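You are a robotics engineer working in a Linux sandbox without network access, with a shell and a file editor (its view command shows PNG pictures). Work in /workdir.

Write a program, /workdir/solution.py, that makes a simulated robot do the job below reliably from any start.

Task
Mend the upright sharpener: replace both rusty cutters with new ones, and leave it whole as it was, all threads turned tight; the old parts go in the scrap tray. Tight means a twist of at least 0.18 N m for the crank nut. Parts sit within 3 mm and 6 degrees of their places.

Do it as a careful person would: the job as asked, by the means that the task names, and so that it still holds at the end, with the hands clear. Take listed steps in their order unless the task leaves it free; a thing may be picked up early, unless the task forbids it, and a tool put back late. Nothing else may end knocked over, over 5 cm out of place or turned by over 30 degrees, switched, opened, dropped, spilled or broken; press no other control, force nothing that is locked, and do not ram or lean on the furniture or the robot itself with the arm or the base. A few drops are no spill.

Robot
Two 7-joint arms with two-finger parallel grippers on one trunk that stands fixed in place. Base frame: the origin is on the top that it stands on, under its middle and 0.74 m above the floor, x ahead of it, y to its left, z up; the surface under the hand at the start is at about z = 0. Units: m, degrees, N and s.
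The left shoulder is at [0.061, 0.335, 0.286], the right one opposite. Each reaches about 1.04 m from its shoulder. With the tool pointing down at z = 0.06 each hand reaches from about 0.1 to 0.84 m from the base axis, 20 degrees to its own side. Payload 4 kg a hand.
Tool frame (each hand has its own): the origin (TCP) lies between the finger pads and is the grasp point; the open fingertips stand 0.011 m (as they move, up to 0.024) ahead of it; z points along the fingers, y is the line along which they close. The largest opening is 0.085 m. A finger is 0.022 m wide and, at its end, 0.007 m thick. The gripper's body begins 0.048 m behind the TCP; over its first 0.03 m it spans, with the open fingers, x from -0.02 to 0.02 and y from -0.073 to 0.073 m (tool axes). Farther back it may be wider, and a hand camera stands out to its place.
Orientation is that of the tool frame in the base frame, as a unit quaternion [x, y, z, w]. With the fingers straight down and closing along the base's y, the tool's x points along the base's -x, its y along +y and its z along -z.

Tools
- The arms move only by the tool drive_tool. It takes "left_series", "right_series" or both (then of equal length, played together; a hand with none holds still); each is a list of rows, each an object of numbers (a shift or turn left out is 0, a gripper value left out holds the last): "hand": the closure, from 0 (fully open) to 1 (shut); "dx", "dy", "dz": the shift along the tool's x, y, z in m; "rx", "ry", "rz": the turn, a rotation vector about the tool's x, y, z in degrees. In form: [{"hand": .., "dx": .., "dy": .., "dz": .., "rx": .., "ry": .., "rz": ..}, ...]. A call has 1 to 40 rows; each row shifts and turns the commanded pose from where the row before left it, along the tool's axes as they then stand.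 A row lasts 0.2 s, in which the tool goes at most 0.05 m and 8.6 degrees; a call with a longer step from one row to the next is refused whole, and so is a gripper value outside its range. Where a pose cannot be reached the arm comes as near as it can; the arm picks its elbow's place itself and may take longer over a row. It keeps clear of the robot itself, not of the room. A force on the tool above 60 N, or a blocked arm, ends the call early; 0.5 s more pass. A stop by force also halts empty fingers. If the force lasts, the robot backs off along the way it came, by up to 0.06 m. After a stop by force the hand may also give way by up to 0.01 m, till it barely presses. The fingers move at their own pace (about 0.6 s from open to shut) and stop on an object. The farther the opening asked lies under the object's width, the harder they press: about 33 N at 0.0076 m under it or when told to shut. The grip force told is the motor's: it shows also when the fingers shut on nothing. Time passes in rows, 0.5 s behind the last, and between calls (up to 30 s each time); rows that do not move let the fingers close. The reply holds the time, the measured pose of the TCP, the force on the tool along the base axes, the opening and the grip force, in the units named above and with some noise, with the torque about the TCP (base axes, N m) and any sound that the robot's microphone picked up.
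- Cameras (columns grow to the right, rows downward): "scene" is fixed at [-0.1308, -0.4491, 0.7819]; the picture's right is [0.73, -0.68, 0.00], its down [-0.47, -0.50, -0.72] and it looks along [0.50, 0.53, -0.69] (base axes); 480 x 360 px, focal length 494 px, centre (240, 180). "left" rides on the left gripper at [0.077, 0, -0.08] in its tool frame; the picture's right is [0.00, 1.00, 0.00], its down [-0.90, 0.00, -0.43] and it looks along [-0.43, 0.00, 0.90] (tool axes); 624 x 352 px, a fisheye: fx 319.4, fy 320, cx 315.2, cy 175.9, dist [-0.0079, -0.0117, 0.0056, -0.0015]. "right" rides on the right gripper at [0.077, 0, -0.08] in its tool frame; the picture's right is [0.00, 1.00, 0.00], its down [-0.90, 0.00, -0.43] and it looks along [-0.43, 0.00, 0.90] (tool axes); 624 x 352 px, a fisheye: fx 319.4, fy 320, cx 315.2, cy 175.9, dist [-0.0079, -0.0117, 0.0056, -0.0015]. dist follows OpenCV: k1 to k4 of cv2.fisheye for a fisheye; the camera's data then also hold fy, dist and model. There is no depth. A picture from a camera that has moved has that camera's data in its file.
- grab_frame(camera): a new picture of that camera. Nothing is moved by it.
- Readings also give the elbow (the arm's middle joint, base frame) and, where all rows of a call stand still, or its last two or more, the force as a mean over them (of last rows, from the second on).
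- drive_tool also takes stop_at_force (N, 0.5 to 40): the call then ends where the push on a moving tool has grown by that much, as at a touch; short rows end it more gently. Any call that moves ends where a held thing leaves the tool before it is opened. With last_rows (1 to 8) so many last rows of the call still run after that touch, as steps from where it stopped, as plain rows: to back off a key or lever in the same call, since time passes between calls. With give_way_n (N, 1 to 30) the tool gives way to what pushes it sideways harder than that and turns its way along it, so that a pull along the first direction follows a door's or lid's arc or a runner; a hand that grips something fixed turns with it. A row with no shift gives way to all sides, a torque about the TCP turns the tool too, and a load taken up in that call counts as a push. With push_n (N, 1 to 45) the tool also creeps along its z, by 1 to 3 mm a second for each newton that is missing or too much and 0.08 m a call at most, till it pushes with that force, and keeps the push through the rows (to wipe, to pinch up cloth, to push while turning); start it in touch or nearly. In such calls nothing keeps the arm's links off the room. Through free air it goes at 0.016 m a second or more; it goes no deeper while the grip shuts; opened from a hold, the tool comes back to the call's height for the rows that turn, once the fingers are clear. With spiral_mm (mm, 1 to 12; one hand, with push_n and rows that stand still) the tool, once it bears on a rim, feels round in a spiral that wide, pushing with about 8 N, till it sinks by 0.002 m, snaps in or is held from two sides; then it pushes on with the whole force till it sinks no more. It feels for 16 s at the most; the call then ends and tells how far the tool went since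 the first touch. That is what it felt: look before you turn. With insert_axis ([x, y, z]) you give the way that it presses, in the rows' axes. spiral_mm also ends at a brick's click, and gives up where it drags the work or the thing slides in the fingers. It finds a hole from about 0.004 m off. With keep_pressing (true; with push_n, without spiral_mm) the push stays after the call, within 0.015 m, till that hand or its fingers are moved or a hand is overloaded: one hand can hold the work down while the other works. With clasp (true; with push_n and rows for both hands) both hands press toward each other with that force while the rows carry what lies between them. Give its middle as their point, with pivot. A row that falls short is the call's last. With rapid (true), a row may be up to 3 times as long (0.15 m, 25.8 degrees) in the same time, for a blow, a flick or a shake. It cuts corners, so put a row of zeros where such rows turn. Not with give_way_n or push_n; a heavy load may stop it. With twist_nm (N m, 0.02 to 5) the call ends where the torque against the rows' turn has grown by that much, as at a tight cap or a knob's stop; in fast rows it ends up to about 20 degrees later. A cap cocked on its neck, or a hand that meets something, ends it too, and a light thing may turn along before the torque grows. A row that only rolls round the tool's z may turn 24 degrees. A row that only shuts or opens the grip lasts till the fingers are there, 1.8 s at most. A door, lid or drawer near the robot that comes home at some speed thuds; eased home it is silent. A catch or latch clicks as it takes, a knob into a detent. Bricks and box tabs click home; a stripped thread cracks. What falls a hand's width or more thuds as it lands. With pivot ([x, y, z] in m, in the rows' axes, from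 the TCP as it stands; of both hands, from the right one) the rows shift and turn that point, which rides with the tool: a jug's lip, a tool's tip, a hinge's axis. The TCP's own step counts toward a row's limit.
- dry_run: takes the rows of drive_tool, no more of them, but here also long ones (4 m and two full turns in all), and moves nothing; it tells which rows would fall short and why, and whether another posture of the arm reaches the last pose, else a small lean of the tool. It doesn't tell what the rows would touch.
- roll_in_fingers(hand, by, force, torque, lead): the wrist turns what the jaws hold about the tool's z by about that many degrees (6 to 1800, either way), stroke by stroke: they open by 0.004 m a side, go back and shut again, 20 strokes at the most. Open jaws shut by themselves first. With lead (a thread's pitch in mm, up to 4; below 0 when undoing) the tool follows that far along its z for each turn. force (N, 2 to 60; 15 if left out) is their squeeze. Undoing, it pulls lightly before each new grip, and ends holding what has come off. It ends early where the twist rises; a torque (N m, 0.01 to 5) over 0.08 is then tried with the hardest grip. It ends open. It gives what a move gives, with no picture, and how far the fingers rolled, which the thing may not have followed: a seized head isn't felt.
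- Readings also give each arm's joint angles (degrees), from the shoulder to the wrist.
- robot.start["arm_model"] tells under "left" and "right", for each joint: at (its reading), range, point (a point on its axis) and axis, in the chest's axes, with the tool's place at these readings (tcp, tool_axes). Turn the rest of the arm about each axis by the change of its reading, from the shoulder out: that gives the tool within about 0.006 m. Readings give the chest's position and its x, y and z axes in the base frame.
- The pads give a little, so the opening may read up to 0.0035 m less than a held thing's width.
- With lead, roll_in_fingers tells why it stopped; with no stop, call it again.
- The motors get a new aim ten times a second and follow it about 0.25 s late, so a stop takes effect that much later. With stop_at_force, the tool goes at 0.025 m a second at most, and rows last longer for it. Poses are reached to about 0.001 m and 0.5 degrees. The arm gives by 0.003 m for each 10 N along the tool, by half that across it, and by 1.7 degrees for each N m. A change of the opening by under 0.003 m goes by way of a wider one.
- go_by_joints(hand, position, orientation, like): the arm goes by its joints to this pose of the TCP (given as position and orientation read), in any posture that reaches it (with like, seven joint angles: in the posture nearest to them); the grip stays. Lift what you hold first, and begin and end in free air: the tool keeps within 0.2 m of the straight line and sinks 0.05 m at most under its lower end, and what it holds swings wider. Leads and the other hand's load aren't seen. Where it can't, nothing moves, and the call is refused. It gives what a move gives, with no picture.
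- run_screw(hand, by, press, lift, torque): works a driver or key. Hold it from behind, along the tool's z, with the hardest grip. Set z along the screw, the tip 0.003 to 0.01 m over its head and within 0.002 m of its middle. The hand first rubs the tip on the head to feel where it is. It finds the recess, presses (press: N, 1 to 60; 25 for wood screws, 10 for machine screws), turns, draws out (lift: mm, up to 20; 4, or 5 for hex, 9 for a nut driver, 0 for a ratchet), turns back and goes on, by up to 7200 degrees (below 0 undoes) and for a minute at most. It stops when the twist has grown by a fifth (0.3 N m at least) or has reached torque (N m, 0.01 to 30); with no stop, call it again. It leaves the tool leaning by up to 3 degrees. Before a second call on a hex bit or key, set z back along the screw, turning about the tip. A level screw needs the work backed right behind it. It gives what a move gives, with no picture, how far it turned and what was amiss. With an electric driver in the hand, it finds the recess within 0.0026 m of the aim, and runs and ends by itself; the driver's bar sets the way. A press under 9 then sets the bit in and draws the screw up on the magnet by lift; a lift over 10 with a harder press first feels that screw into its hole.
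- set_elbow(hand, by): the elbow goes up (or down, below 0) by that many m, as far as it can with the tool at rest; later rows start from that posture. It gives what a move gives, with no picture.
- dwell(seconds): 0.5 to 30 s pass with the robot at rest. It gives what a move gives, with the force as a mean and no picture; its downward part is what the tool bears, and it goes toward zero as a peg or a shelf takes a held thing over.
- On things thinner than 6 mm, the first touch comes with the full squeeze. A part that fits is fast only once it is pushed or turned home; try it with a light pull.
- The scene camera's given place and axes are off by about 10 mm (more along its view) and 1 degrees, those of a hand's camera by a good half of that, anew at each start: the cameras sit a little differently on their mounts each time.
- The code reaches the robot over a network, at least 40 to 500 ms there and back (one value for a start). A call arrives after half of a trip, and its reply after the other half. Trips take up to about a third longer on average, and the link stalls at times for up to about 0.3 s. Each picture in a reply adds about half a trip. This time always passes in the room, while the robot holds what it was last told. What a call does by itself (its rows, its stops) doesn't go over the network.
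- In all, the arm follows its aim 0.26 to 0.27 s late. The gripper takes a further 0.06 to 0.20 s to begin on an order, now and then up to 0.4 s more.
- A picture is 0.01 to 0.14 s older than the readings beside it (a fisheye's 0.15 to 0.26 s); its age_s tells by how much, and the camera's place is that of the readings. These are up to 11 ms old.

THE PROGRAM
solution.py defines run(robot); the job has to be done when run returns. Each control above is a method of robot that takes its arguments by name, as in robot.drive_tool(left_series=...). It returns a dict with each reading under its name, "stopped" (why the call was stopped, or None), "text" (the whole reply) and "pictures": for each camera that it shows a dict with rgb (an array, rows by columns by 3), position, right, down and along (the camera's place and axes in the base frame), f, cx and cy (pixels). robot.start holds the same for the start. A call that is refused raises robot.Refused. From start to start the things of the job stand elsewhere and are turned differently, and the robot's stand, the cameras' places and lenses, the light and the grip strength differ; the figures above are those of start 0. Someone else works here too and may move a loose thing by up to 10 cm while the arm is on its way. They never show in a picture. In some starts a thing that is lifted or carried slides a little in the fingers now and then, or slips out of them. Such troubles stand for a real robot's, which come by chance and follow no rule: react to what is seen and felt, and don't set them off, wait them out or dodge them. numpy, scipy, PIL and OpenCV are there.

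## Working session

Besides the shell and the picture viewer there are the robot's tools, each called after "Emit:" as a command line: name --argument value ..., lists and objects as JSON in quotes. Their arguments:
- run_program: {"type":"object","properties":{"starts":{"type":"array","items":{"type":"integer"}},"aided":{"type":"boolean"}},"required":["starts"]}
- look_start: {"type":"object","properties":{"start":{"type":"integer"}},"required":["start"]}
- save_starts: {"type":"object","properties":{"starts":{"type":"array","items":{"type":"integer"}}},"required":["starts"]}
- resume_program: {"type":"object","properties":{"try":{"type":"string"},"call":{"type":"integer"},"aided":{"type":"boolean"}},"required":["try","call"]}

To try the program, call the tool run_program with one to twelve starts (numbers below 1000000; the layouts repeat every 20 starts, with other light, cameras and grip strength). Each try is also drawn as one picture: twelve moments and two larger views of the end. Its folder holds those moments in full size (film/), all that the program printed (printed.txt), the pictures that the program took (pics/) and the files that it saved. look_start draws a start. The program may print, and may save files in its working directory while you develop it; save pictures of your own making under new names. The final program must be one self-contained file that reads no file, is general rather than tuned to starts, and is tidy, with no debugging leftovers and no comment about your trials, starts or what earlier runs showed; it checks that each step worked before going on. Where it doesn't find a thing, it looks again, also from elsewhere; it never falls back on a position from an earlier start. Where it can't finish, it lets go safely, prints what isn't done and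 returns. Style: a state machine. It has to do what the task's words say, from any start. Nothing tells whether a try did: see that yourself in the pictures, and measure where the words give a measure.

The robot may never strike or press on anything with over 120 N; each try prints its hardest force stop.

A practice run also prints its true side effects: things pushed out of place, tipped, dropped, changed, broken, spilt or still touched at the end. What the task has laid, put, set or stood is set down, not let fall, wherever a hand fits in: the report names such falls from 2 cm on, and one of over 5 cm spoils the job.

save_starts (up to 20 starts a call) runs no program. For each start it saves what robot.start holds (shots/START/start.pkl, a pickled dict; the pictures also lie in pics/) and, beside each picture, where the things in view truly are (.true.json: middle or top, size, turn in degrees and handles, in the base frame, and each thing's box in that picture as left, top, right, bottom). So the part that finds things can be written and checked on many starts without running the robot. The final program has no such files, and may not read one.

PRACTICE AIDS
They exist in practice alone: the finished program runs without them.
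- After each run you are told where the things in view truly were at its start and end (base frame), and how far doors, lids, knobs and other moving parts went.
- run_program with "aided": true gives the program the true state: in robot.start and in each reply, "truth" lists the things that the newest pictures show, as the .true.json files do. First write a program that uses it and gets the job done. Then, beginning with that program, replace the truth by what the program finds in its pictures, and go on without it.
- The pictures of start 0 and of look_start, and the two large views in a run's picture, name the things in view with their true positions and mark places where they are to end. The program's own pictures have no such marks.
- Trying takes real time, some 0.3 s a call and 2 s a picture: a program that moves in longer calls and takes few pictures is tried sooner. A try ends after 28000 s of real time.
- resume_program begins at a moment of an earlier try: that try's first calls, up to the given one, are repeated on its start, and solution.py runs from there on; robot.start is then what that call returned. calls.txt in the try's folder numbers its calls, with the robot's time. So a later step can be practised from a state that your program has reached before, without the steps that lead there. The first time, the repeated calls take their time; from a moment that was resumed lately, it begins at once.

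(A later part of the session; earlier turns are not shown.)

```bash
cd /workdir/dev && cat p2_picture.py p3_shapes.py
```

```text
# ---------------------------------------------------------------- pictures

HIDDEN, TABLE, GREY, BLACK, RED, BROWN, YELLOW, OTHER = range(8)


def disc(radius):
    return cv2.getStructuringElement(cv2.MORPH_ELLIPSE, (2 * radius + 1, 2 * radius + 1))


def blur(image, sigma):
    return cv2.GaussianBlur(image, (0, 0), sigma)


def gradient(image, sigma):
    """The image gradient as complex numbers."""
    smooth = blur(image, sigma)
    return (cv2.Sobel(smooth, cv2.CV_32F, 1, 0) + 1j * cv2.Sobel(smooth, cv2.CV_32F, 0, 1)) / 8


def blobs(mask):
    """Each connected region of the mask, as a mask, the largest first."""
    _, index, stats, _ = cv2.connectedComponentsWithStats(mask.astype(np.uint8), connectivity=4)
    for i in np.argsort(-stats[1:, cv2.CC_STAT_AREA]) + 1:
        yield index == i


class Picture:
    """A fisheye picture of the hand camera, with each pixel's material and its edges.

    `mount` is shared by all pictures and corrects the camera's stated pose: a shift, then a
    rotation vector, both in the camera's axes.
    """

    def __init__(self, shot, opening, mount):
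        self.shot, self.mount = shot, mount
        self.stated_axes = Rotation.from_matrix(np.array([shot["right"], shot["down"], shot["along"]]).T).as_matrix()
        self.rgb = np.asarray(shot["rgb"], np.float32)
        self.shade = np.log(self.rgb + 12)
        self.visible = self.clear_of_fingers(opening)
        self.material = self.sort_materials()
        self.edge_maps = {}

    @property
    def position(self):
        return self.shot["position"] + self.stated_axes @ self.mount[:3]

    @property
    def axes(self):
        return self.stated_axes @ Rotation.from_rotvec(self.mount[3:]).as_matrix()

    def project(self, points):
        """Pixels of base-frame points, as column + 1j * row."""
        x, y, z = np.moveaxis((points - self.position) @ self.axes, -1, 0)
        radius = np.hypot(x, y) + 1e-9
        angle = np.arctan2(radius, z)
        scale = angle * np.polyval([*self.shot["dist"][::-1], 1.0], np.minimum(angle, 1.3) ** 2) / radius
        return self.shot["cx"] + self.shot["f"] * x * scale + 1j * (self.shot["cy"] + self.shot["fy"] * y * scale)

    def sample(self, image, pixels):
        """The nearest values of an image; zero outside it."""
        column, row = np.rint(pixels.real).astype(int), np.rint(pixels.imag).astype(int)
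        height, width = image.shape
        inside = (column >= 0) & (column < width) & (row >= 0) & (row < height)
        return image[np.clip(row, 0, height - 1), np.clip(column, 0, width - 1)] * inside

    def interpolate(self, image, pixels):
        return cv2.remap(image, pixels.real.astype(np.float32), pixels.imag.astype(np.float32), cv2.INTER_LINEAR)

    def edges_at(self, pixels, sigma):
        """Edge strength up to about 1, whatever the contrast; its phase is twice the edge's normal."""
        sigma = max(0.8, round(sigma * 2) / 2)
        if sigma not in self.edge_maps:
            slope = gradient(self.shade, sigma) * sigma
            around = blur((np.abs(slope) ** 2).mean(axis=2), 2.5 * sigma)
            field = (slope ** 2).mean(axis=2) / (2.5 * around + 0.02 ** 2)
            self.edge_maps[sigma] = np.dstack([field.real, field.imag]).astype(np.float32)
        return self.interpolate(self.edge_maps[sigma], pixels) @ np.array([1, 1j], np.complex64)

    @cached_property
    def steel(self):
        """Near 1 on grey surfaces with a fine pattern, such as a new cutter's teeth."""
        grey = self.shade.mean(axis=2)
        pattern = np.minimum(np.abs(blur(grey, 0.6) - blur(grey, 1.3)) / 0.03, 1)
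        coloured = cv2.dilate(((self.material > BLACK) | ~self.visible).astype(np.uint8), disc(2))
        return blur(pattern * (1 - coloured), 1.2)

    @cached_property
    def rust(self):
        return blur(np.isin(self.material, (RED, BROWN, BLACK)).astype(np.float32), 1.2)

    @cached_property
    def redness(self):
        red, green, _ = cv2.split(blur(self.rgb, 0.7))
        return (red - green) / (red + green + 30)

    def material_at(self, points):
        return self.sample(self.material, self.project(points))

    def masked(self, solids):
        """The same picture, with all that these convex solids cover counted as hidden."""
        covered = np.zeros(self.visible.shape, np.uint8)
        for pixels in map(self.project, solids):
            cv2.fillConvexPoly(covered, cv2.convexHull(np.int32(np.c_[pixels.real, pixels.imag])), 1)
        picture = copy.copy(self)
        picture.visible = self.visible & (covered == 0)
        picture.material = self.material * picture.visible
        return picture

    def clear_of_fingers(self, opening):
        row, column = np.indices(self.rgb.shape[:2])
        side = np.abs(column - self.shot["cx"])
        pad = opening * 1250
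        fingers = (row > 203 + pad * 0.12) & (side > pad - 20 - 0.1 * (row - 203)) & (side < pad + 45 + 0.4 * (row - 203))
        links = (row > 262 + 0.4 * np.maximum(side - pad - 105, 0)) & (side > pad - 20)
        return ~(fingers | links | (row > 330) | (np.hypot(side, row - self.shot["cy"]) > 330))

    def sort_materials(self):
        colour = blur(self.rgb, 0.8) + 4
        grey = self.shade.mean(axis=2)
        slope = gradient(grey, 0.9)
        rough = blur(np.abs(slope - gradient(grey, 2.0)), 1.0)
        smooth = self.visible & (rough < 0.008) & (np.abs(slope) < 0.03)
        dull = (colour.min(axis=2) > 0.6 * colour.max(axis=2)) & (colour.max(axis=2) > 50)
        widest = next(blobs(cv2.erode((smooth & dull).astype(np.uint8), disc(3))), self.visible)
        colour /= np.median(colour[widest], axis=0)
        hue, saturation, value = cv2.split(cv2.cvtColor(colour, cv2.COLOR_RGB2HSV))
        material = np.full(hue.shape, OTHER, np.uint8)
        material[saturation < 0.24] = GREY
        material[(saturation >= 0.24) & ((hue < 13) | (hue > 340))] = RED
        material[(saturation >= 0.24) & (hue >= 13) & (hue < 36)] = BROWN
        material[(saturation >= 0.24) & (hue >= 36) & (hue < 70)] = YELLOW
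        material[(saturation < 0.4) & (value < 0.33)] = BLACK
        plain = smooth & (saturation < 0.14) & (value > 0.4) & (value < 1.5)
        for region in blobs(cv2.morphologyEx(plain.astype(np.uint8), cv2.MORPH_OPEN, disc(2))):
            if region.sum() < 500:
                break
            if np.median(value[region]) < 1.15:
                material[region] = TABLE
        return material * self.visible
# ---------------------------------------------------------------- shapes, and finding them by their edges

CIRCLE = np.exp(2j * np.pi * np.arange(24) / 24)


def lift(xy, z):
    return np.stack(np.broadcast_arrays(xy.real, xy.imag, z), axis=-1)


class Prism:
    """A convex upright prism, in millimetres. With no height it is just a line on a surface."""

    def __init__(self, corners, low, high, weight=1.0):
        self.corners, self.low, self.high, self.weight = np.array(corners) / 1000, low / 1000, high / 1000, weight
        self.outward = -1j * np.exp(1j * np.angle(np.roll(self.corners, -1) - self.corners))
        self.normals = np.vstack([lift(self.outward, 0), UP, -UP])
        self.limits = np.r_[(self.corners * self.outward.conj()).real, self.high, -self.low]
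        self.vertices = np.vstack([lift(self.corners, self.low), lift(self.corners, self.high)])

    def edges(self, eye):
        """Both ends of the rims' segments and of the silhouette's sides."""
        here, after = self.corners, np.roll(self.corners, -1)
        facing = ((complex(*eye[:2]) - here) * self.outward.conj()).real > 0
        grazed = here[facing != np.roll(facing, 1)]
        return (np.vstack([lift(here, self.low), lift(here, self.high), lift(grazed, self.low)]),
                np.vstack([lift(after, self.low), lift(after, self.high), lift(grazed, self.high)]))

    def hides(self, points, eye):
        room = self.limits - 0.0003 - points @ self.normals.T
        rate = (eye - points) @ self.normals.T + 1e-12
        enter = np.where(rate < 0, room / rate, 0).max(axis=1)
        leave = np.where(rate > 0, room / rate, 1).min(axis=1)
        return enter < leave


def cylinder(radius, low, high, at=0, weight=1.0):
    return Prism(at + radius * CIRCLE, low, high, weight)


def box(length, width, low, high, at=0, weight=1.0):
    corners = np.array([complex(x * length, y * width) for x, y in ((1, 1), (-1, 1), (-1, -1), (1, -1))])
    return Prism(at + corners / 2, low, high, weight)


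def outline(shape, eye, count=160):
    """Points spread over the edges that the eye sees, with their tangents."""
    edges = [prism.edges(eye) for prism in shape]
    starts, ends = (np.vstack(part) for part in zip(*edges))
    weights = np.concatenate([np.full(len(e[0]), prism.weight) for e, prism in zip(edges, shape)])
    run = np.r_[0, np.cumsum(np.linalg.norm(ends - starts, axis=1) * weights)]
    along = (np.arange(count) + 0.5) / count * run[-1]
    i = np.searchsorted(run, along) - 1
    points = starts[i] + ((along - run[i]) / (run[i + 1] - run[i]))[:, None] * (ends - starts)[i]
    seen = ~np.any([prism.hides(points, eye) for prism in shape], axis=0)
    return points[seen], unit(ends - starts)[i][seen]


def edge_agreement(shape, pictures, origin, axes, shifts, softness):
    """How well the pictures' edges bear out the shape at each shift from the origin: 0 to about 1."""
    total, weight = np.zeros(len(shifts)), 1e-9
    for picture in pictures:
        points, tangents = outline(shape, axes.T @ (picture.position - origin))
        points = origin + points @ axes.T
        pixels = picture.project(points)
        direction = picture.project(points + 0.001 * tangents @ axes.T) - pixels
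        slide = np.array([picture.project(points + 0.001 * axis) - pixels for axis in np.eye(3)]) * 1000
        keep = picture.sample(picture.visible, pixels)
        if keep.sum() < 0.3 * len(keep) or not keep.any():
            continue
        scale = picture.shot["f"] / np.linalg.norm(points.mean(axis=0) - picture.position)
        found = picture.edges_at(pixels[keep] + shifts @ slide[:, keep], softness * scale)
        length = np.abs(direction[keep]) + 1e-9
        total -= (found @ (direction[keep].conj() ** 2 / length)).real
        weight += length.sum()
    return total / weight


def shifts_within(reach, step, rise):
    ticks = np.arange(-round(reach / step), round(reach / step) + 1) * step
    grid = (ticks[:, None] + 1j * ticks).ravel()
    return lift(grid[np.abs(grid) <= reach + step, None], five_steps(rise)).reshape(-1, 3)


def five_steps(limit):
    return np.unique(np.linspace(-limit, limit, 5))


def match(agreement, origin, axes, reach, softness, swing=0.0, rise=0.0, tilt=0.0):
    """Slide, turn, raise and tilt a pose by so much till `agreement` is highest. Returns (that value, origin, axes)."""
    coarse = max(softness, reach / 25, rise / 4)
    for span, step, share in ((reach, coarse, 1), (2 * coarse, coarse / 2, 1 / 4), (coarse / 2, 0.00015, 1 / 12)):
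        shifts = shifts_within(span, step, share * rise)
        for axis, limit in [("z", swing)] + [("x", tilt), ("y", tilt)] * bool(tilt):
            tried = [turn(axis, angle) @ axes for angle in five_steps(share * limit)]
            scores = np.array([agreement(origin, pose, shifts, max(softness, step)) for pose in tried])
            i, k = np.unravel_index(scores.argmax(), scores.shape)
            origin, axes = origin + shifts[k], tried[i]
    return scores[i, k], origin, axes
```

```bash
cd /workdir/dev && cat p4_bench.py
```

```text
# ---------------------------------------------------------------- the things of the job

TRAY_FLOOR = 0.004
NUT_HOME = 0.131        # the height of the nut's top when it is tight
SPINDLE_TIP = 0.133
PIN_OFFSET = 0.0175
PLAUSIBLE, CONVINCING, CERTAIN = 0.2, 0.33, 0.45    # scores of a fit
SCREWS = np.array([(x * 0.0461, y * 0.0362, 0.011) for x in (1, -1) for y in (1, -1)])
ALL_ROUND, IN_LINE, CROSSWISE = range(-180, 180, 15), (0, 180), (-90, 90)


@dataclass
class Hold:
    """Where the pads may close on a thing, in its own frame and in millimetres, and at which yaws of the hand."""
    point: tuple
    width: float
    yaws: tuple = (0,)


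@dataclass(eq=False)
class Rest:
    """A way for a thing to lie. At yaw 0 it is spun about its bore, tipped toward +x, then leant about x."""
    holds: list                 # from above, the best first
    period: float = 360         # degrees after which it looks the same; 0 if round
    angles: tuple = (0, 0, 0)   # spin, tip, lean
    roll_over: Hold = None      # by which the wrist swings it on

    @cached_property
    def axes(self):
        return turn("zyx", self.angles)


@dataclass(eq=False)
class Kind:
    """A sort of thing. Its shape lies about the middle of its main body, z along the bore."""
    name: str
    shape: list
    materials: tuple
    radius: float
    height: float
    rests: list                 # upright, then on its side, then upside down
    softness: float = 0.0006    # of its edges
    surface: str = ""           # the map of a Picture that shows it when it lies on its side
    seat: float = 0.0           # height of its middle in the sharpener
    hollow: Prism = None


NEW_CUTTER = Kind(
    "new cutter", [cylinder(8.3, -21, 21), cylinder(2.7, 21, 21, weight=2)], (GREY, BLACK), 0.0087, 0.042,
    [Rest([Hold((0, 0, 14.5), 17.4, ALL_ROUND)], 0),
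     Rest([Hold((0, 0, z), 17.4, IN_LINE) for z in (0, -8, 8)], 180, (0, 90, 0), Hold((0, 0, 4), 17.4))],
    softness=0.001, surface="steel", seat=0.061)
RUSTY_CUTTER = replace(NEW_CUTTER, name="rusty cutter", materials=(RED, BROWN, BLACK), surface="rust")
NUT = Kind(
    "crank nut", [cylinder(15.7, -7.5, 7.5), cylinder(6, 7.5, 7.5, weight=2), cylinder(6, -7.5, -7.5, weight=2)],
    (YELLOW, BROWN), 0.0157, 0.015,
    [Rest([Hold((0, 0, 4.7), 31.4, ALL_ROUND)], 0),
     Rest([Hold((0, 0, 0), 15, CROSSWISE), Hold((0, 0, 0), 31.4, IN_LINE)], 180, (0, 90, 0), Hold((0, 0, 8.5), 31.4))],
    seat=0.1235)
KNOB = Hold((58, 0, 14), 15, ALL_ROUND)
CRANK = Kind(
    "crank", [cylinder(11.4, -7, 7.5), cylinder(5.7, 7.5, 7.5), cylinder(5.7, -7, -7),
              box(57, 12, -6.6, -2.2, at=36.5), cylinder(7.4, -2.2, 24, at=58)],
    (GREY, BLACK), 0.0115, 0.014,
    [Rest([Hold((0, 0, 4.5), 23, (0, -30, 30, -150, 150, 180)), KNOB]),
     *(Rest([replace(KNOB, yaws=IN_LINE), Hold((31, 0, -4.4), 4.4, CROSSWISE)], 360, (spin, 90, lean), KNOB)
       for spin, lean in ((90, -4), (-90, 4))),
     Rest([Hold((0, 0, 0), 23, CROSSWISE)], 360, (90, 180, 15), Hold((27, 0, 6), 77))],
    seat=0.109)
CRANK_ARM = replace(CRANK, shape=CRANK.shape[3:])
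BELL = Kind(
    "bell housing", [cylinder(33, -34, 23), cylinder(11.5, 23, 34), cylinder(6, 34, 34)], (RED,), 0.033, 0.068,
    [Rest([Hold((0, 0, 19.7), 66, ALL_ROUND), Hold((0, 0, 35), 23, ALL_ROUND)], 0),
     *(Rest([Hold((0, 0, z), 66, IN_LINE)], 360, (0, tip, 0), Hold((0, 0, z), 66)) for tip, z in ((90, 0), (153, -10), (180, -10)))],
    seat=0.068)
FLAT = [Rest([], 180)]
TRAY = Kind("scrap tray", [box(148, 108, -14, 14)], (YELLOW, BROWN), 0.054, 0.028, FLAT, softness=0.0015,
            hollow=box(134, 94, -14, -10))
BOARD = Kind("cutter board", [box(110, 50, -6, 6), cylinder(2, 6, 18, at=25), cylinder(2, 6, 18, at=-25)],
             (BROWN, YELLOW), 0.025, 0.012, FLAT, softness=0.001)
STAND = Kind("sharpener", [box(110, 90, 2, 11), cylinder(33, 11, 40, weight=0.3), cylinder(6, 40, 133, weight=0.3)],
             (RED,), 0.045, 0.0, FLAT, softness=0.0012)
FLOORS = {NEW_CUTTER: (0.0, BOARD.height), RUSTY_CUTTER: (0.0, TRAY_FLOOR)}


def body_agreement(kind, pictures, origin, axes, shifts, _softness):
    """How much more of its surface the pictures show on a lying cutter than just around it."""
    along, across = np.meshgrid(np.linspace(-1, 1, 21), np.linspace(-1, 1, 9))
    rim = (np.abs(along) == 1) | (np.abs(across) == 1)
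    total = np.zeros(len(shifts))
    for picture in pictures:
        sideways = unit(np.cross(axes[:, 2], picture.position - origin))
        for margin, sign in ((-0.001, 1.0), (0.004, -1.0)):
            points = (origin + np.outer(along[rim] * (kind.height / 2 + margin), axes[:, 2])
                      + np.outer(across[rim] * (kind.radius + margin), sideways))
            pixels = picture.project(points + shifts[:, None])
            total += sign * picture.interpolate(getattr(picture, kind.surface), pixels).mean(axis=1)
    return total / max(len(pictures), 1)


@dataclass(eq=False)
class Thing:
    kind: Kind
    middle: np.ndarray
    axes: np.ndarray
    score: float = 1.0

    @property
    def rest(self):
        return max(self.kind.rests, key=lambda rest: rest.axes[2] @ self.axes[2])

    @property
    def upright(self):
        return self.rest is self.kind.rests[0]

    @property
    def yaw(self):
        return bearing(self.axes @ self.rest.axes[0])

    @property
    def depth(self):
        """How far its lowest point lies under its middle."""
        return self.middle[2] - np.vstack(self.solids())[:, 2].min()

    def moved(self, middle, yaw):
        return Thing(self.kind, middle, turn("z", yaw - self.yaw) @ self.axes)

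    def settled(self):
        """As it comes to rest on a level floor under its lowest point."""
        level = replace(self, axes=turn("z", self.yaw) @ self.rest.axes)
        return replace(level, middle=self.middle + (level.depth - self.depth) * UP)

    def place(self, points):
        return self.middle + points @ self.axes.T

    def solids(self):
        return [self.place(prism.vertices) for prism in self.kind.shape if prism.high > prism.low]

    def fill(self, pictures):
        """The share of its top that the pictures show in its own material; steel sides mirror other colours."""
        tops = [solid[np.argsort(solid[:, 2])[len(solid) // 2:]] for solid in self.solids()]
        points = np.vstack([0.7 * top + 0.3 * top.mean(axis=0) for top in tops])
        seen = np.array([picture.material_at(points) for picture in pictures])
        return np.isin(seen, self.kind.materials).sum() / max(np.sum(seen != HIDDEN), len(points) / 2)

    def fitted(self, pictures, reach, swing=0.0, **freedom):
        """The same thing where the pictures show it best; the limits are those of `match`."""
        by_surface = self.kind.surface and not self.upright
        agreement = partial(body_agreement, self.kind, pictures) if by_surface else partial(edge_agreement, self.kind.shape, pictures)
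        score, middle, axes = match(agreement, self.middle, self.axes, reach, self.kind.softness,
                                    swing if self.rest.period else 0.0, **freedom)
        thing = Thing(self.kind, middle, axes)
        thing.score = score if by_surface else score * thing.fill(pictures)
        return thing


def best_views(pictures, point):
    """The five nearest pictures that show the point."""
    showing = [picture for picture in pictures if picture.material_at(point) != HIDDEN]
    return sorted(showing, key=lambda picture: np.linalg.norm(picture.position - point))[:5]


def slant(cutter, pictures, end):
    """How far the lines on one end (+1 or -1) of a lying cutter slant: flutes do, gear teeth don't."""
    along, across = np.meshgrid(end * 0.016 + np.arange(-12, 13) * 0.0004, np.arange(-18, 19) * 0.0004)
    axis = cutter.axes[:, 2]
    offsets = np.dstack([along, across, np.sqrt(0.008 ** 2 - across ** 2)]) @ np.array([axis, np.cross(UP, axis), UP])
    values = []
    for picture in pictures:
        slope = gradient(picture.interpolate(picture.shade.mean(axis=2), picture.project(cutter.middle + offsets)), 1.2)[:, 6:-6]
        values.append((slope ** 2).imag.sum() / ((np.abs(slope) ** 2).sum() + 1e-9))
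    return float(np.median(values))


# ---------------------------------------------------------------- a plan of the bench

CELL = 0.003
PLAN_CORNER = np.array([-0.06, -0.72])
PLAN = lift(np.add.outer(np.arange(270), 1j * np.arange(420)) * CELL + complex(*PLAN_CORNER), 0)
WORK_AREA = (np.abs(PLAN[..., 0] - 0.34) < 0.24) & (np.abs(PLAN[..., 1] + 0.085) < 0.465)


def cells(points):
    return np.rint((points[..., :2] - PLAN_CORNER) / CELL).astype(np.int32)


def footprint(solid):
    mask = np.zeros(PLAN.shape[:2], np.uint8)
    return cv2.fillConvexPoly(mask, cv2.convexHull(cells(solid)[:, ::-1].copy()), 1) > 0


def heights_of(things):
    """The plan with the height of each thing over its footprint."""
    heights = np.zeros(PLAN.shape[:2], np.float32)
    for thing in things:
        layer = np.max([footprint(solid) * solid[:, 2].max() for solid in thing.solids()], axis=0)
        if thing.kind.hollow:
            layer[footprint(thing.place(thing.kind.hollow.vertices))] = TRAY_FLOOR
        np.maximum(heights, layer, out=heights)
    return heights


def likely_cells(pictures, materials, height):
    """For each cell, how well the views agree that one of the materials is there at that height."""
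    seen = np.array([picture.material_at(PLAN + height * UP) for picture in pictures])
    votes = np.isin(seen, materials).sum(axis=0) - 2.0 * (seen == TABLE).sum(axis=0)
    return np.clip(votes / np.maximum((seen != HIDDEN).sum(axis=0), 3), 0, 1).astype(np.float32)


def stencil(thing):
    """A filter that answers to the thing's footprint with something else around it."""
    mask = heights_of([replace(thing, middle=PLAN[45, 45] + UP)])[:91, :91] > 0
    inner, near, far = (cv2.dilate(mask.astype(np.float32), disc(radius)) for radius in (0, 2, 5))
    return inner / inner.sum() - 0.8 * (far - near) / (far - near).sum()


def guesses(model, likely, weight, count):
    """Things like the model where the likely cells have their footprint, the likeliest first."""
    poses = [model.moved(model.middle, yaw) for yaw in range(0, model.rest.period or 1, 15)]
    answers = np.array([cv2.filter2D(likely, -1, stencil(pose)) * weight for pose in poses])
    for _ in range(count):
        pose, i, k = np.unravel_index(answers.argmax(), answers.shape)
        if answers[pose, i, k] < 0.15:
            return
        answers[:, np.linalg.norm(PLAN - PLAN[i, k], axis=2) < 2 * model.kind.radius] = 0
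        yield replace(poses[pose], middle=PLAN[i, k] + model.middle)


def covered_cells(pictures, things):
    """Where something other than these things keeps the table from being seen."""
    seen = np.array([picture.material_at(PLAN) for picture in pictures])
    bare = (seen == TABLE).sum(axis=0) >= np.maximum(0.25 * (seen != HIDDEN).sum(axis=0), 1)
    known = cv2.dilate((heights_of(things) > 0).astype(np.uint8), disc(4)) > 0
    return cv2.morphologyEx((~bare & ~known).astype(np.uint8), cv2.MORPH_OPEN, disc(2))


def clutter(pictures, things):
    """Guessed heights of all that is not one of these things: the wider, the higher."""
    covered = covered_cells(pictures, things)
    inside = CELL * cv2.distanceTransform(cv2.morphologyEx(covered, cv2.MORPH_CLOSE, disc(6)), cv2.DIST_L2, 5)
    return covered * np.minimum(0.03 + 2 * inside, 0.27)


def best_apart(things, count):
    chosen = []
    for thing in sorted(things, key=lambda thing: -thing.score):
        if all(flat_distance(thing.middle, other.middle) > 1.9 * thing.kind.radius for other in chosen):
            chosen.append(thing)
    return chosen[:count]


def search(kind, count, pictures, others, area):
    """The `count` best fits of this kind that the pictures show in the area, beside the other things."""
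    too_wide = cv2.morphologyEx(covered_cells(pictures, others), cv2.MORPH_OPEN, disc(round(kind.radius / CELL) + 6))
    area = area & (too_wide == 0) & (heights_of(others) < 0.03)
    tall = [solid for thing in others for solid in thing.solids() if solid[:, 2].max() > 0.03]
    pictures, found = [picture.masked(tall) for picture in pictures], []
    for rest, floor in itertools.product(kind.rests, FLOORS.get(kind, (0.0,))):
        depth = Thing(kind, np.zeros(3), rest.axes).depth
        model = Thing(kind, (floor + depth) * UP, rest.axes)
        likely = likely_cells(pictures, kind.materials, floor + depth * (1.7 if model.upright else 1))
        found += [guess.fitted(best_views(pictures, guess.middle), 0.004 + kind.radius / 5, 10)
                  for guess in guesses(model, likely, area, 2 + 3 * count)]
    if kind.seat and sum(thing.score > CERTAIN for thing in best_apart(found, count)) < count:
        found += [propped_up(thing, pictures) for thing in sorted(found, key=lambda thing: -thing.score)[:10]]
    return best_apart(found, count)


def propped_up(thing, pictures):
    """The thing fitted at any height and tilt, as when it lies on another; that freedom costs some score."""
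    views = best_views(pictures, thing.middle)
    thing = replace(thing, middle=thing.middle + 0.007 * UP)
    for reach, rise, tilt in ((0.008, 0.008, 14), (0.002, 0.003, 5)):
        thing = thing.fitted(views, reach, tilt, rise=rise, tilt=tilt)
    thing.score *= 0.85
    return thing


def sharpener_guesses(pictures):
    """Red plates with something red high over their middle."""
    tall = blur(likely_cells(pictures, STAND.materials, BELL.seat), 4)
    plate = likely_cells(pictures, STAND.materials, SCREWS[0, 2])
    return guesses(Thing(STAND, np.zeros(3), np.eye(3)), plate, WORK_AREA * tall, 3)


class Room:
    """For each height, how far each cell is from the nearest thing that reaches up to it."""
    STOREY = 0.002

    def __init__(self, heights):
        self.gaps = CELL * np.array([cv2.distanceTransform((heights <= z).astype(np.uint8), cv2.DIST_L2, 3).clip(0, 99)
                                     for z in np.arange(0, 0.3, self.STOREY) + 0.0001])

    def clearance(self, points):
        """The least gap of each set of points."""
        index = np.concatenate([(points[..., 2:] / self.STOREY).astype(np.int32), cells(points)], axis=-1)
        return self.gaps[tuple(np.moveaxis(index.clip(0, np.array(self.gaps.shape) - 1), -1, 0))].min(axis=-1)


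# ---------------------------------------------------------------- the camera's mount, from the sharpener

NUT_TOP = [cylinder(15.7, 116, 131, weight=0.5), cylinder(6, 131, 131, weight=2)]
LANDMARKS = np.vstack([SCREWS, NUT_HOME * UP, SCREWS.mean(axis=0)])
SPINDLE_MARK, PLATE_MARK = 4, 5
HEAD = [cylinder(36, 0, 94), cylinder(19, 94, 134), box(62, 24, 100, 136, at=40), box(62, 24, 100, 136, at=-40)]


def screw_pixel(picture, point):
    """The middle of the bright screw head near this point of the red plate, or None."""
    pixel = picture.project(point)
    radius = abs(picture.project(point + 0.0036 * picture.axes[:, 0]) - pixel)
    ticks = np.linspace(-1.8, 1.8, 19)
    patch = ticks[:, None] + 1j * ticks
    ring = (np.abs(patch) > 1.35) & (np.abs(patch) < 1.7)
    for _ in range(6):
        redness = picture.interpolate(picture.redness, pixel + radius * patch)
        around = np.median(redness[ring])
        contrast = around - redness[np.abs(patch) < 1.2].min()
        if contrast < 0.08:
            return None
        weight = np.clip(((around - redness) / contrast - 0.25) / 0.35, 0, 1) * (np.abs(patch) < 1.5)
        pixel += radius * (weight * patch).sum() / weight.sum()
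    return pixel if weight[ring].mean() < 0.08 and picture.sample(picture.visible, pixel) else None


def sightings(picture, stand, rough):
    """The landmarks that the picture shows, as (number, pixel)."""
    shapes = [(NUT_TOP, SPINDLE_MARK)] + [(STAND.shape[:1], PLATE_MARK)] * rough
    for shape, mark in shapes:
        score, origin, _ = match(partial(edge_agreement, shape, [picture]), stand.middle, stand.axes,
                                 *((0.022, 0.0012) if rough else (0.003, 0.0006)))
        if score > 0.22:
            yield mark, picture.project(origin + LANDMARKS[mark])
    eye = stand.axes.T @ (picture.position - stand.middle)
    for mark, screw in enumerate([] if rough else SCREWS):
        pixel = None if any(part.hides(screw[None], eye)[0] for part in HEAD) else screw_pixel(picture, stand.place(screw))
        if pixel is not None:
            yield mark, pixel


def calibrate(pictures, mount, guess):
    """Fit the mount and the sharpener's pose to its landmarks. Returns the sharpener, or None."""
    def stand_at(values):
        return Thing(STAND, at_height(values[6:], 0), turn("z", math.degrees(values[8])))

    def misses(values):
        mount[:] = values[:6]
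        points = stand_at(values).place(LANDMARKS)
        errors = np.array([picture.project(points[mark]) - pixel for picture, mark, pixel in seen])
        return np.r_[errors.real, errors.imag, (values - first) * 5]

    near = [picture for picture in pictures if flat_distance(picture.position, guess.middle) < 0.22]
    values = first = np.r_[np.zeros(6), guess.middle[:2], math.radians(guess.yaw)]
    mount[:] = 0
    for rough in (True, False, False):
        seen = [(picture, *mark) for picture in near for mark in sightings(picture, stand_at(values), rough)]
        if len(seen) < 6:
            break
        values = least_squares(misses, values, loss="soft_l1" if rough else "cauchy", f_scale=0.5, x_scale=0.001).x
        if rough:
            mount[:] = values[:6]
            values[8] = math.radians(stand_at(values).fitted(near, 0.002, 10).yaw)
        errors = np.hypot(*misses(values)[:-9].reshape(2, -1))
    else:
        if np.sum(errors < 1.0) >= 14:
            return stand_at(values)
    mount[:] = 0
    return None
```

```bash
cd /workdir/dev && cat p5_hand.py hooks.py
```

```text
# ---------------------------------------------------------------- grips

PAD_TO_TIP = 0.009          # from the middle of what the pads hold to the fingertips
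TRAVEL_HEIGHT = 0.150       # all that is carried stays above this
HOVER = 0.040               # the fingers clear a thing when they are this far over their grip
LEAN, STEEP = 22.0, 55.0


def tip_reach(opening):
    """How far the fingertips stand ahead of the TCP."""
    return 0.024 - 0.013 * (opening / MAX_OPENING) ** 2


def hand_points(opening):
    """Points over the fingers, the gripper's body, the camera and the wrist, in the tool frame."""
    def slab(xs, ys, z):
        return lift(np.add.outer(xs, 1j * np.asarray(ys)).ravel(), z)

    tip, inner = tip_reach(opening), opening / 2
    parts = [slab((-0.011, 0, 0.011), np.outer((1, -1), (inner, inner + thick / 2, min(inner + thick, 0.073))).ravel(), tip - back)
             for back, thick in ((0, 0.008), (0.008, 0.012), (0.018, 0.016), (0.031, 0.025), (0.043, 0.034), (0.054, 0.048))]
    parts += [slab(np.linspace(-0.02, 0.02, 4), np.linspace(-0.073, 0.073, 13), -0.044)]
    parts += [slab(np.linspace(0.045, 0.105, 6), np.linspace(-0.045, 0.045, 8), z) for z in (-0.056, -0.13)]
    parts += [lift(radius * CIRCLE, z) for radius, z in ((0.045, -0.074), (0.05, -0.13), (0.06, -0.17), (0.08, -0.23), (0.08, -0.31))]
    return np.vstack(parts)


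@dataclass
class Grip(Pose):
    """The hand's pose relative to a thing whose middle is the origin and whose yaw is 0."""
    width: float = 0.0

    @property
    def opening(self):
        return min(self.width + 0.017, MAX_OPENING)

    def at(self, middle, yaw):
        return Pose(middle + turn("z", yaw) @ self.position, yaw + self.yaw, self.pitch)

    def on(self, thing):
        return self.at(thing.middle, thing.yaw)


def grip_at(thing, hold, yaw, pitch):
    """Brings the pads to the hold, or as near as the floor under the thing lets the fingertips come."""
    across, _, ahead = tool_axes(yaw, pitch).T
    tip = turn("z", -thing.yaw) @ thing.axes @ hold.point / 1000 + PAD_TO_TIP * ahead
    tip[2] = max(tip[2], 0.0025 + 0.011 * abs(across[2]) - thing.depth)
    return Grip(tip - tip_reach(hold.width / 1000) * ahead, yaw, pitch, hold.width / 1000)


def usual_grip(thing, yaw=0.0, pitch=0.0):
    """The grip in which an upright part is taken out and put in; for one that is not, the grip to roll it over."""
    if thing.upright:
        return grip_at(thing, thing.rest.holds[0], yaw, pitch)
    return grip_at(thing, thing.rest.roll_over, 0.0, STEEP)


def grips_for(thing, lean=0.0):
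    """The ways to take a loose thing from above, each with a cost."""
    return [(grip_at(thing, hold, yaw, pitch).raised(higher),
             1.5 * (rank + abs(pitch - lean) / LEAN) + 400 * higher + abs(yaw) / (120 if thing.rest.period and thing.upright else 900))
            for rank, hold in enumerate(thing.rest.holds) for yaw in hold.yaws for pitch in (0, -LEAN, LEAN) for higher in (0, 0.003)]


@dataclass
class Load:
    """What the hand holds, with its middle at the origin and its yaw 0, and how."""
    thing: Thing
    grip: Grip

    @property
    def name(self):
        return self.thing.kind.name

    def points(self):
        return (np.vstack(self.thing.solids())[::3] + 0.001 * UP - self.grip.position) @ self.grip.axes

    def rolled_over(self):
        """The same hold once the wrist has swung the thing from its side upright, or from its head on to its side."""
        kind, rest = self.thing.kind, self.thing.rest
        swing = kind.rests[int(rest.angles[1] > 90)].axes @ rest.axes.T
        grip = Grip(swing @ self.grip.position, *yaw_and_pitch(swing @ self.grip.axes), self.grip.width)
        return Load(replace(self.thing, axes=swing @ self.thing.axes), grip)


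# ---------------------------------------------------------------- the working hand

class Hand:
    """The right hand with its camera, and what it knows of the bench."""

    def __init__(self, robot):
        self.robot, self.arm = robot, Arm(robot, "right")
        self.mount = np.zeros(6)
        self.things, self.load = [], None
        self.clutter = np.zeros(PLAN.shape[:2], np.float32)

    # ---- planning

    def room(self, *without):
        heights = np.maximum(self.clutter, heights_of([thing for thing in self.things if thing not in without]))
        for side in (1, -1):
            heights[np.linalg.norm((PLAN - self.arm.shoulder * (1, side, 1))[..., :2], axis=2) < 0.06] = 1.0
        return Room(heights)

    def points(self, opening):
        return np.vstack([hand_points(opening)] + ([self.load.points()] if self.load else []))

    @staticmethod
    def travel_level(points, axes):
        return TRAVEL_HEIGHT - (points @ axes[2]).min()

    def ease(self, room, grip, middles, yaw, ample=0.012, load=None):
        """How well the hand can come down to that grip on a thing at each of the middles; -inf if not at all."""
        points = np.vstack([hand_points(grip.opening)] + ([load.points()] if load else []))
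        pose = grip.at(np.atleast_2d(middles), yaw)
        over = pose.position * (1, 1, 0) + self.travel_level(points, pose.axes) * UP
        strain = np.maximum(self.arm.strain(pose.position, pose.axes), self.arm.strain(over, pose.axes))
        gap = room.clearance(pose.position[:, None] + points @ pose.axes.T)
        return np.where((strain < 1) & (gap > 0.002), 4 * np.minimum(gap / ample, 1) - strain, -np.inf)

    def best_grip(self, thing, lean=0.0):
        room, grips = self.room(thing), grips_for(thing, lean)
        merits = [self.ease(room, grip, thing.middle, thing.yaw)[0] - cost for grip, cost in grips]
        if not np.isfinite(max(merits)):
            raise Trouble(f"the hand has no way to the {thing.kind.name}")
        return grips[int(np.argmax(merits))][0]

    def best_site(self, room, spots, yaws, next_grip=None, costs=0.0):
        """The load where it can be set down best, and taken again with `next_grip`."""
        merits = np.array([self.ease(room, self.load.grip, spots, yaw, 0.025, self.load)
                           + (self.ease(room, next_grip, spots, yaw, 0.025) if next_grip else 0) for yaw in yaws]) - costs
        if not np.isfinite(merits).any():
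            raise Trouble(f"there is no room for the {self.load.name}")
        i, k = np.unravel_index(merits.argmax(), merits.shape)
        return self.load.thing.moved(spots[k], yaws[i])

    # ---- moving

    def move(self, *waypoints, **options):
        stopped = self.arm.move(*waypoints, **options)
        self.check_load()
        return stopped

    def go(self, *waypoints, **options):
        stopped = self.move(*waypoints, **options)
        if stopped:
            raise Trouble(f"the hand did not get through ({stopped})")

    def glide(self, pose, force=6.0, **options):
        """Go there slowly, expecting to touch nothing."""
        self.go(self.arm.wound(pose), stop_at_force=force, **options)

    def touch(self, pose, early, late, force=3.0):
        """Come down till something is met, between `early` over the pose and `late` under it; returns how far over."""
        pose = self.arm.wound(pose)
        if not (self.move(pose.raised(early), stop_at_force=force + 2)
                or self.move(pose.raised(-late), step=0.002, stop_at_force=force)):
            raise Trouble("nothing was met where it should be")
        return self.arm.position[2] - pose.position[2]

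    def check_load(self):
        if self.load and self.arm.opening < max(self.load.grip.width - 0.006, 0.0005):
            name, self.load = self.load.name, None
            raise Trouble(f"the {name} slipped from the fingers")

    def travel(self, goal, opening=None):
        """Go over everything, to the goal or to a place right above it."""
        points, room = self.points(max(self.arm.opening, opening or 0)), self.room()
        start, goal = self.arm.aim, self.arm.wound(goal)
        start, goal = (pose.lifted_to(max(pose.position[2], self.travel_level(points, pose.axes))) for pose in (start, goal))

        def cost(route):
            poses = [pose for first, last in zip(route, route[1:]) for pose in first.toward(last, 0.02, 15)]
            gap = min(room.clearance(pose.position + points @ pose.axes.T) for pose in poses)
            strain = max(self.arm.strain(pose.position, pose.axes) for pose in poses)
            return max(strain, 0.5) + 0.01 * len(poses) + 5 * route[0].position[2] + 3 * (gap < 0.015)

        corners = ([], [replace(goal, position=start.position)], [replace(start, position=goal.position)])
        route = min(([pose.raised(extra) for pose in (start, *corner, goal)] for extra in (0, 0.06) for corner in corners), key=cost)
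        if route[0].position[2] > self.arm.aim.position[2] + 0.002:
            self.go(route[0])
        self.go(*route[1:], goal, opening=opening)

    # ---- looking

    def look(self):
        self.arm.drive([{}])
        self.check_load()
        shot = self.robot.grab_frame(camera=self.arm.side)["pictures"][self.arm.side]
        return Picture(shot, self.arm.opening, self.mount)

    def refit(self, thing, pictures, reach, swing=12):
        """Correct a known thing's pose by the pictures. Returns by how much."""
        seen = thing.fitted(pictures, reach, swing)
        if seen.score < PLAUSIBLE:
            raise Trouble(f"the {thing.kind.name} is not seen where it was")
        shift = flat_distance(seen.middle, thing.middle)
        thing.middle, thing.axes = seen.middle, seen.axes
        return shift

    def close_in(self, thing, grip):
        """Bring the open fingers just over a loose thing, looking on the way. Returns the pictures."""
        self.travel(grip.on(thing), grip.opening)
        pictures = [self.look()]
        self.refit(thing, pictures, 0.012)
        for _ in range(3):
            self.glide(grip.on(thing).raised(HOVER))
            pictures.append(self.look())
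            if self.refit(thing, pictures[-1:], 0.006, 6) < 0.003:
                return pictures
        raise Trouble(f"the {thing.kind.name} does not keep still")

    # ---- taking and putting

    def squeeze(self, grip, name):
        if not max(grip.width - 0.005, 0.0005) < self.arm.set_opening(0) < grip.width + 0.003:
            self.arm.set_opening(grip.opening)
            raise Trouble(f"the fingers did not close on the {name}")

    def grasp(self, thing, grip):
        """From above, come down round the thing and close on it."""
        pose = self.arm.wound(grip.on(thing))
        if flat_distance(pose.position, self.arm.aim.position) > 0.001:
            self.glide(pose.lifted_to(self.arm.aim.position[2]))
        self.glide(pose, force=4.0)
        self.squeeze(grip, thing.kind.name)
        self.hold(thing, grip)

    def hold(self, thing, grip):
        """Note how the thing sits in the fingers, which have drawn it to their middle."""
        miss, across = self.arm.position - grip.on(thing).position, self.arm.aim.axes[:, 1]
        miss = turn("z", -thing.yaw) @ (miss - (miss @ across) * across)
        self.load = Load(thing.moved(np.zeros(3), 0), replace(grip, position=grip.position + miss))
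        self.things.remove(thing)

    def lift_off(self, height):
        self.glide(self.arm.aim.raised(height), force=15.0)

    def pick(self, thing, lean=0.0):
        grip = self.best_grip(thing, lean)
        self.close_in(thing, grip)
        self.grasp(thing, grip)
        self.lift_off(0.02)

    def release(self, thing):
        """Ease off, open and rise clear, leaving the load as this thing."""
        if self.arm.force[2] > 3:
            self.move(self.arm.aim.raised(GIVE[2] * (self.arm.force[2] - 1)), step=0.002)
        grip, self.load = self.load.grip, None
        self.things.append(thing)
        self.arm.set_opening(grip.opening)
        self.glide(self.arm.aim.raised(HOVER))

    def set_down(self, site):
        """Stand the load there and see that it stays, where the camera can tell."""
        pose = self.load.grip.on(site)
        self.travel(pose)
        if self.touch(pose, 0.008, 0.015) > 0.015:
            raise Trouble(f"something is in the way of the {self.load.name}")
        thing = site.settled()
        self.release(thing)
        if pose.pitch > -30:
            self.refit(thing, [self.look()], 0.008)

    def park(self, near, facing):
        """Set the load down on the bare table, with space around it and within reach of its usual grip."""
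        room, thing = self.room(), self.load.thing
        spots = PLAN[::4, ::4][WORK_AREA[::4, ::4]]
        space = room.clearance(spots[:, None]) - thing.kind.radius
        spots, space = spots[space > 0.015], space[space > 0.015]
        yaws = facing + np.arange(-180, 180, 20)
        costs = (np.abs(yaws - facing)[:, None] / 180 + 3 * np.linalg.norm((spots - near)[:, :2], axis=1)
                 + 40 * np.maximum(0.06 - space, 0))
        self.set_down(self.best_site(room, spots + thing.depth * UP, yaws, usual_grip(thing), costs))
# ==== DEV HOOKS
import pickle, time, traceback
_log=open('log.txt','w')
_calls=open('calls.pkl','wb')
def _w(*a): print(*a,file=_log,flush=True)
np.set_printoptions(precision=4,suppress=True,linewidth=250)
_NAMES=('crank nut','crank','bell housing','new cutter','rusty cutter','scrap tray','cutter board')
class _Spy:
    def __init__(s,r): s.r=r; s.start=r.start; s.Refused=r.Refused; s.n=0; s.np=0; s.last=r.start; s.truth=None
    def __getattr__(s,name):
        f=getattr(s.r,name)
        def g(**k):
            l=f(**k); s.n+=1
            if name=='grab_frame':
                s.np+=1; pic=dict(l['pictures']['right']); pic.update(width=s.last['right_grip_width'],truth=l.get('truth'))
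                if DEV.get('save'): pickle.dump(pic,open('v_%03d.pkl'%s.np,'wb'))
                s.truth=l.get('truth'); _w('  #%d picture %d'%(s.n,s.np)); return l
            pickle.dump((s.n,name,k,{a:b for a,b in l.items() if a!='pictures'}),_calls); _calls.flush()
            s.last=l; rows=k.get('right_series',[])
            ax=Rotation.from_quat(l['right_orientation']).as_matrix()
            extra=' | '.join(x for x in l['text'].split('\n') if not x.startswith(('left_','right_','chest','clock','stopped','truth')) and 'joints allow' not in x)
            _w('  #%d [%.0f]'%(s.n,l['clock']),'' if name=='drive_tool' else name,'%dr'%len(rows),{a:b for a,b in k.items() if a not in ('right_series','left_series','like','position','orientation')} or '',l['right_position'],'y%.1f p%.1f'%(bearing(ax[:,1])-90,math.degrees(math.asin(ax[2,0]))),'F',l['right_contact_force'],'Tz',l['right_wrist_torque'][2],'w',l['right_grip_width'],'J',[round(j) for j in l['right_joint angles']],(l['stopped'] or '')[:110],extra[:200])
            return l
        return g
def _trace(cls,*names):
    for name in names:
        def wrap_(f,name=name):
            def g(self,*a,**k):
                _w('>',name,*[x.kind.name+' '+str(x.middle)+' y%.0f'%x.yaw+('' if x.upright else ' L') for x in a if isinstance(x,Thing)])
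                try: r=f(self,*a,**k)
                except Trouble as e: _w('! TROUBLE in',name,e); raise
                if isinstance(r,(float,bool,np.bool_)): _w('<',name,round(float(r),4))
                if name=='take_stock': _w('  stock',*['\n     %s %s y%.0f %s %.2f'%(t.kind.name,t.middle,t.yaw,'' if t.upright else 'L',t.score) for t in self.hand.things])
                if name=='hold': _w('  load',self.load.grip,self.load.width)
                if name in ('take_stock','release','hold','find_sharpener'):
                    R=_S['repair']; pickle.dump(dict(things=[(t.kind.name,t.middle,t.axes) for t in R.hand.things],mount=R.hand.mount,clutter=R.hand.clutter.astype(np.float16) if name=='take_stock' else None),open('k_%03d.pkl'%_S['spy'].np,'wb')) if name=='take_stock' else 0
                return r
            return g
        setattr(cls,name,wrap_(getattr(cls,name)))
_trace(Repair,*[n for n,v in vars(Repair).items() if callable(v) and n not in ('__init__','run','seats','is_mounted','is_scrapped','known','mounted','free_seats','loose','hand_way','wind_back')])
_trace(Hand,'close_in','grasp','hold','release','set_down','touch','pick')
_refit=Hand.refit
def _r(self,thing,pictures,reach,swing=12):
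    seen=thing.fitted(pictures,reach,swing); T=[t for t in (_S['spy'].truth or []) if t['name']==thing.kind.name and 'centre' in t]
    t=min(T,key=lambda t:flat_distance(t['centre'],seen.middle),default=None)
    _w('  fit',thing.kind.name,'%.2f'%seen.score,seen.middle,'y%.1f'%seen.yaw,'shift',np.round((seen.middle-thing.middle)[:2]*1000,1),*(('err',np.round((seen.middle-t['centre'])[:2]*1000,1),t['yaw'],t['tilt']) if t else ()))
    return _refit(self,thing,pictures,reach,swing)
Hand.refit=_r
_slant=slant
def slant(*a):
    v=_slant(*a); _w('  slant',a[2],round(v,2)); return v
_S={}
def run(robot):
    spy=_Spy(robot); R=Repair(spy); _S.update(spy=spy,repair=R); t0=time.time()
    try: R.run()
    except Exception: _w(traceback.format_exc()); print(traceback.format_exc()[-600:])
    print('clock %.0f real %.0f calls %d troubles %d'%(spy.last['clock'],time.time()-t0,spy.n,R.troubles))
```

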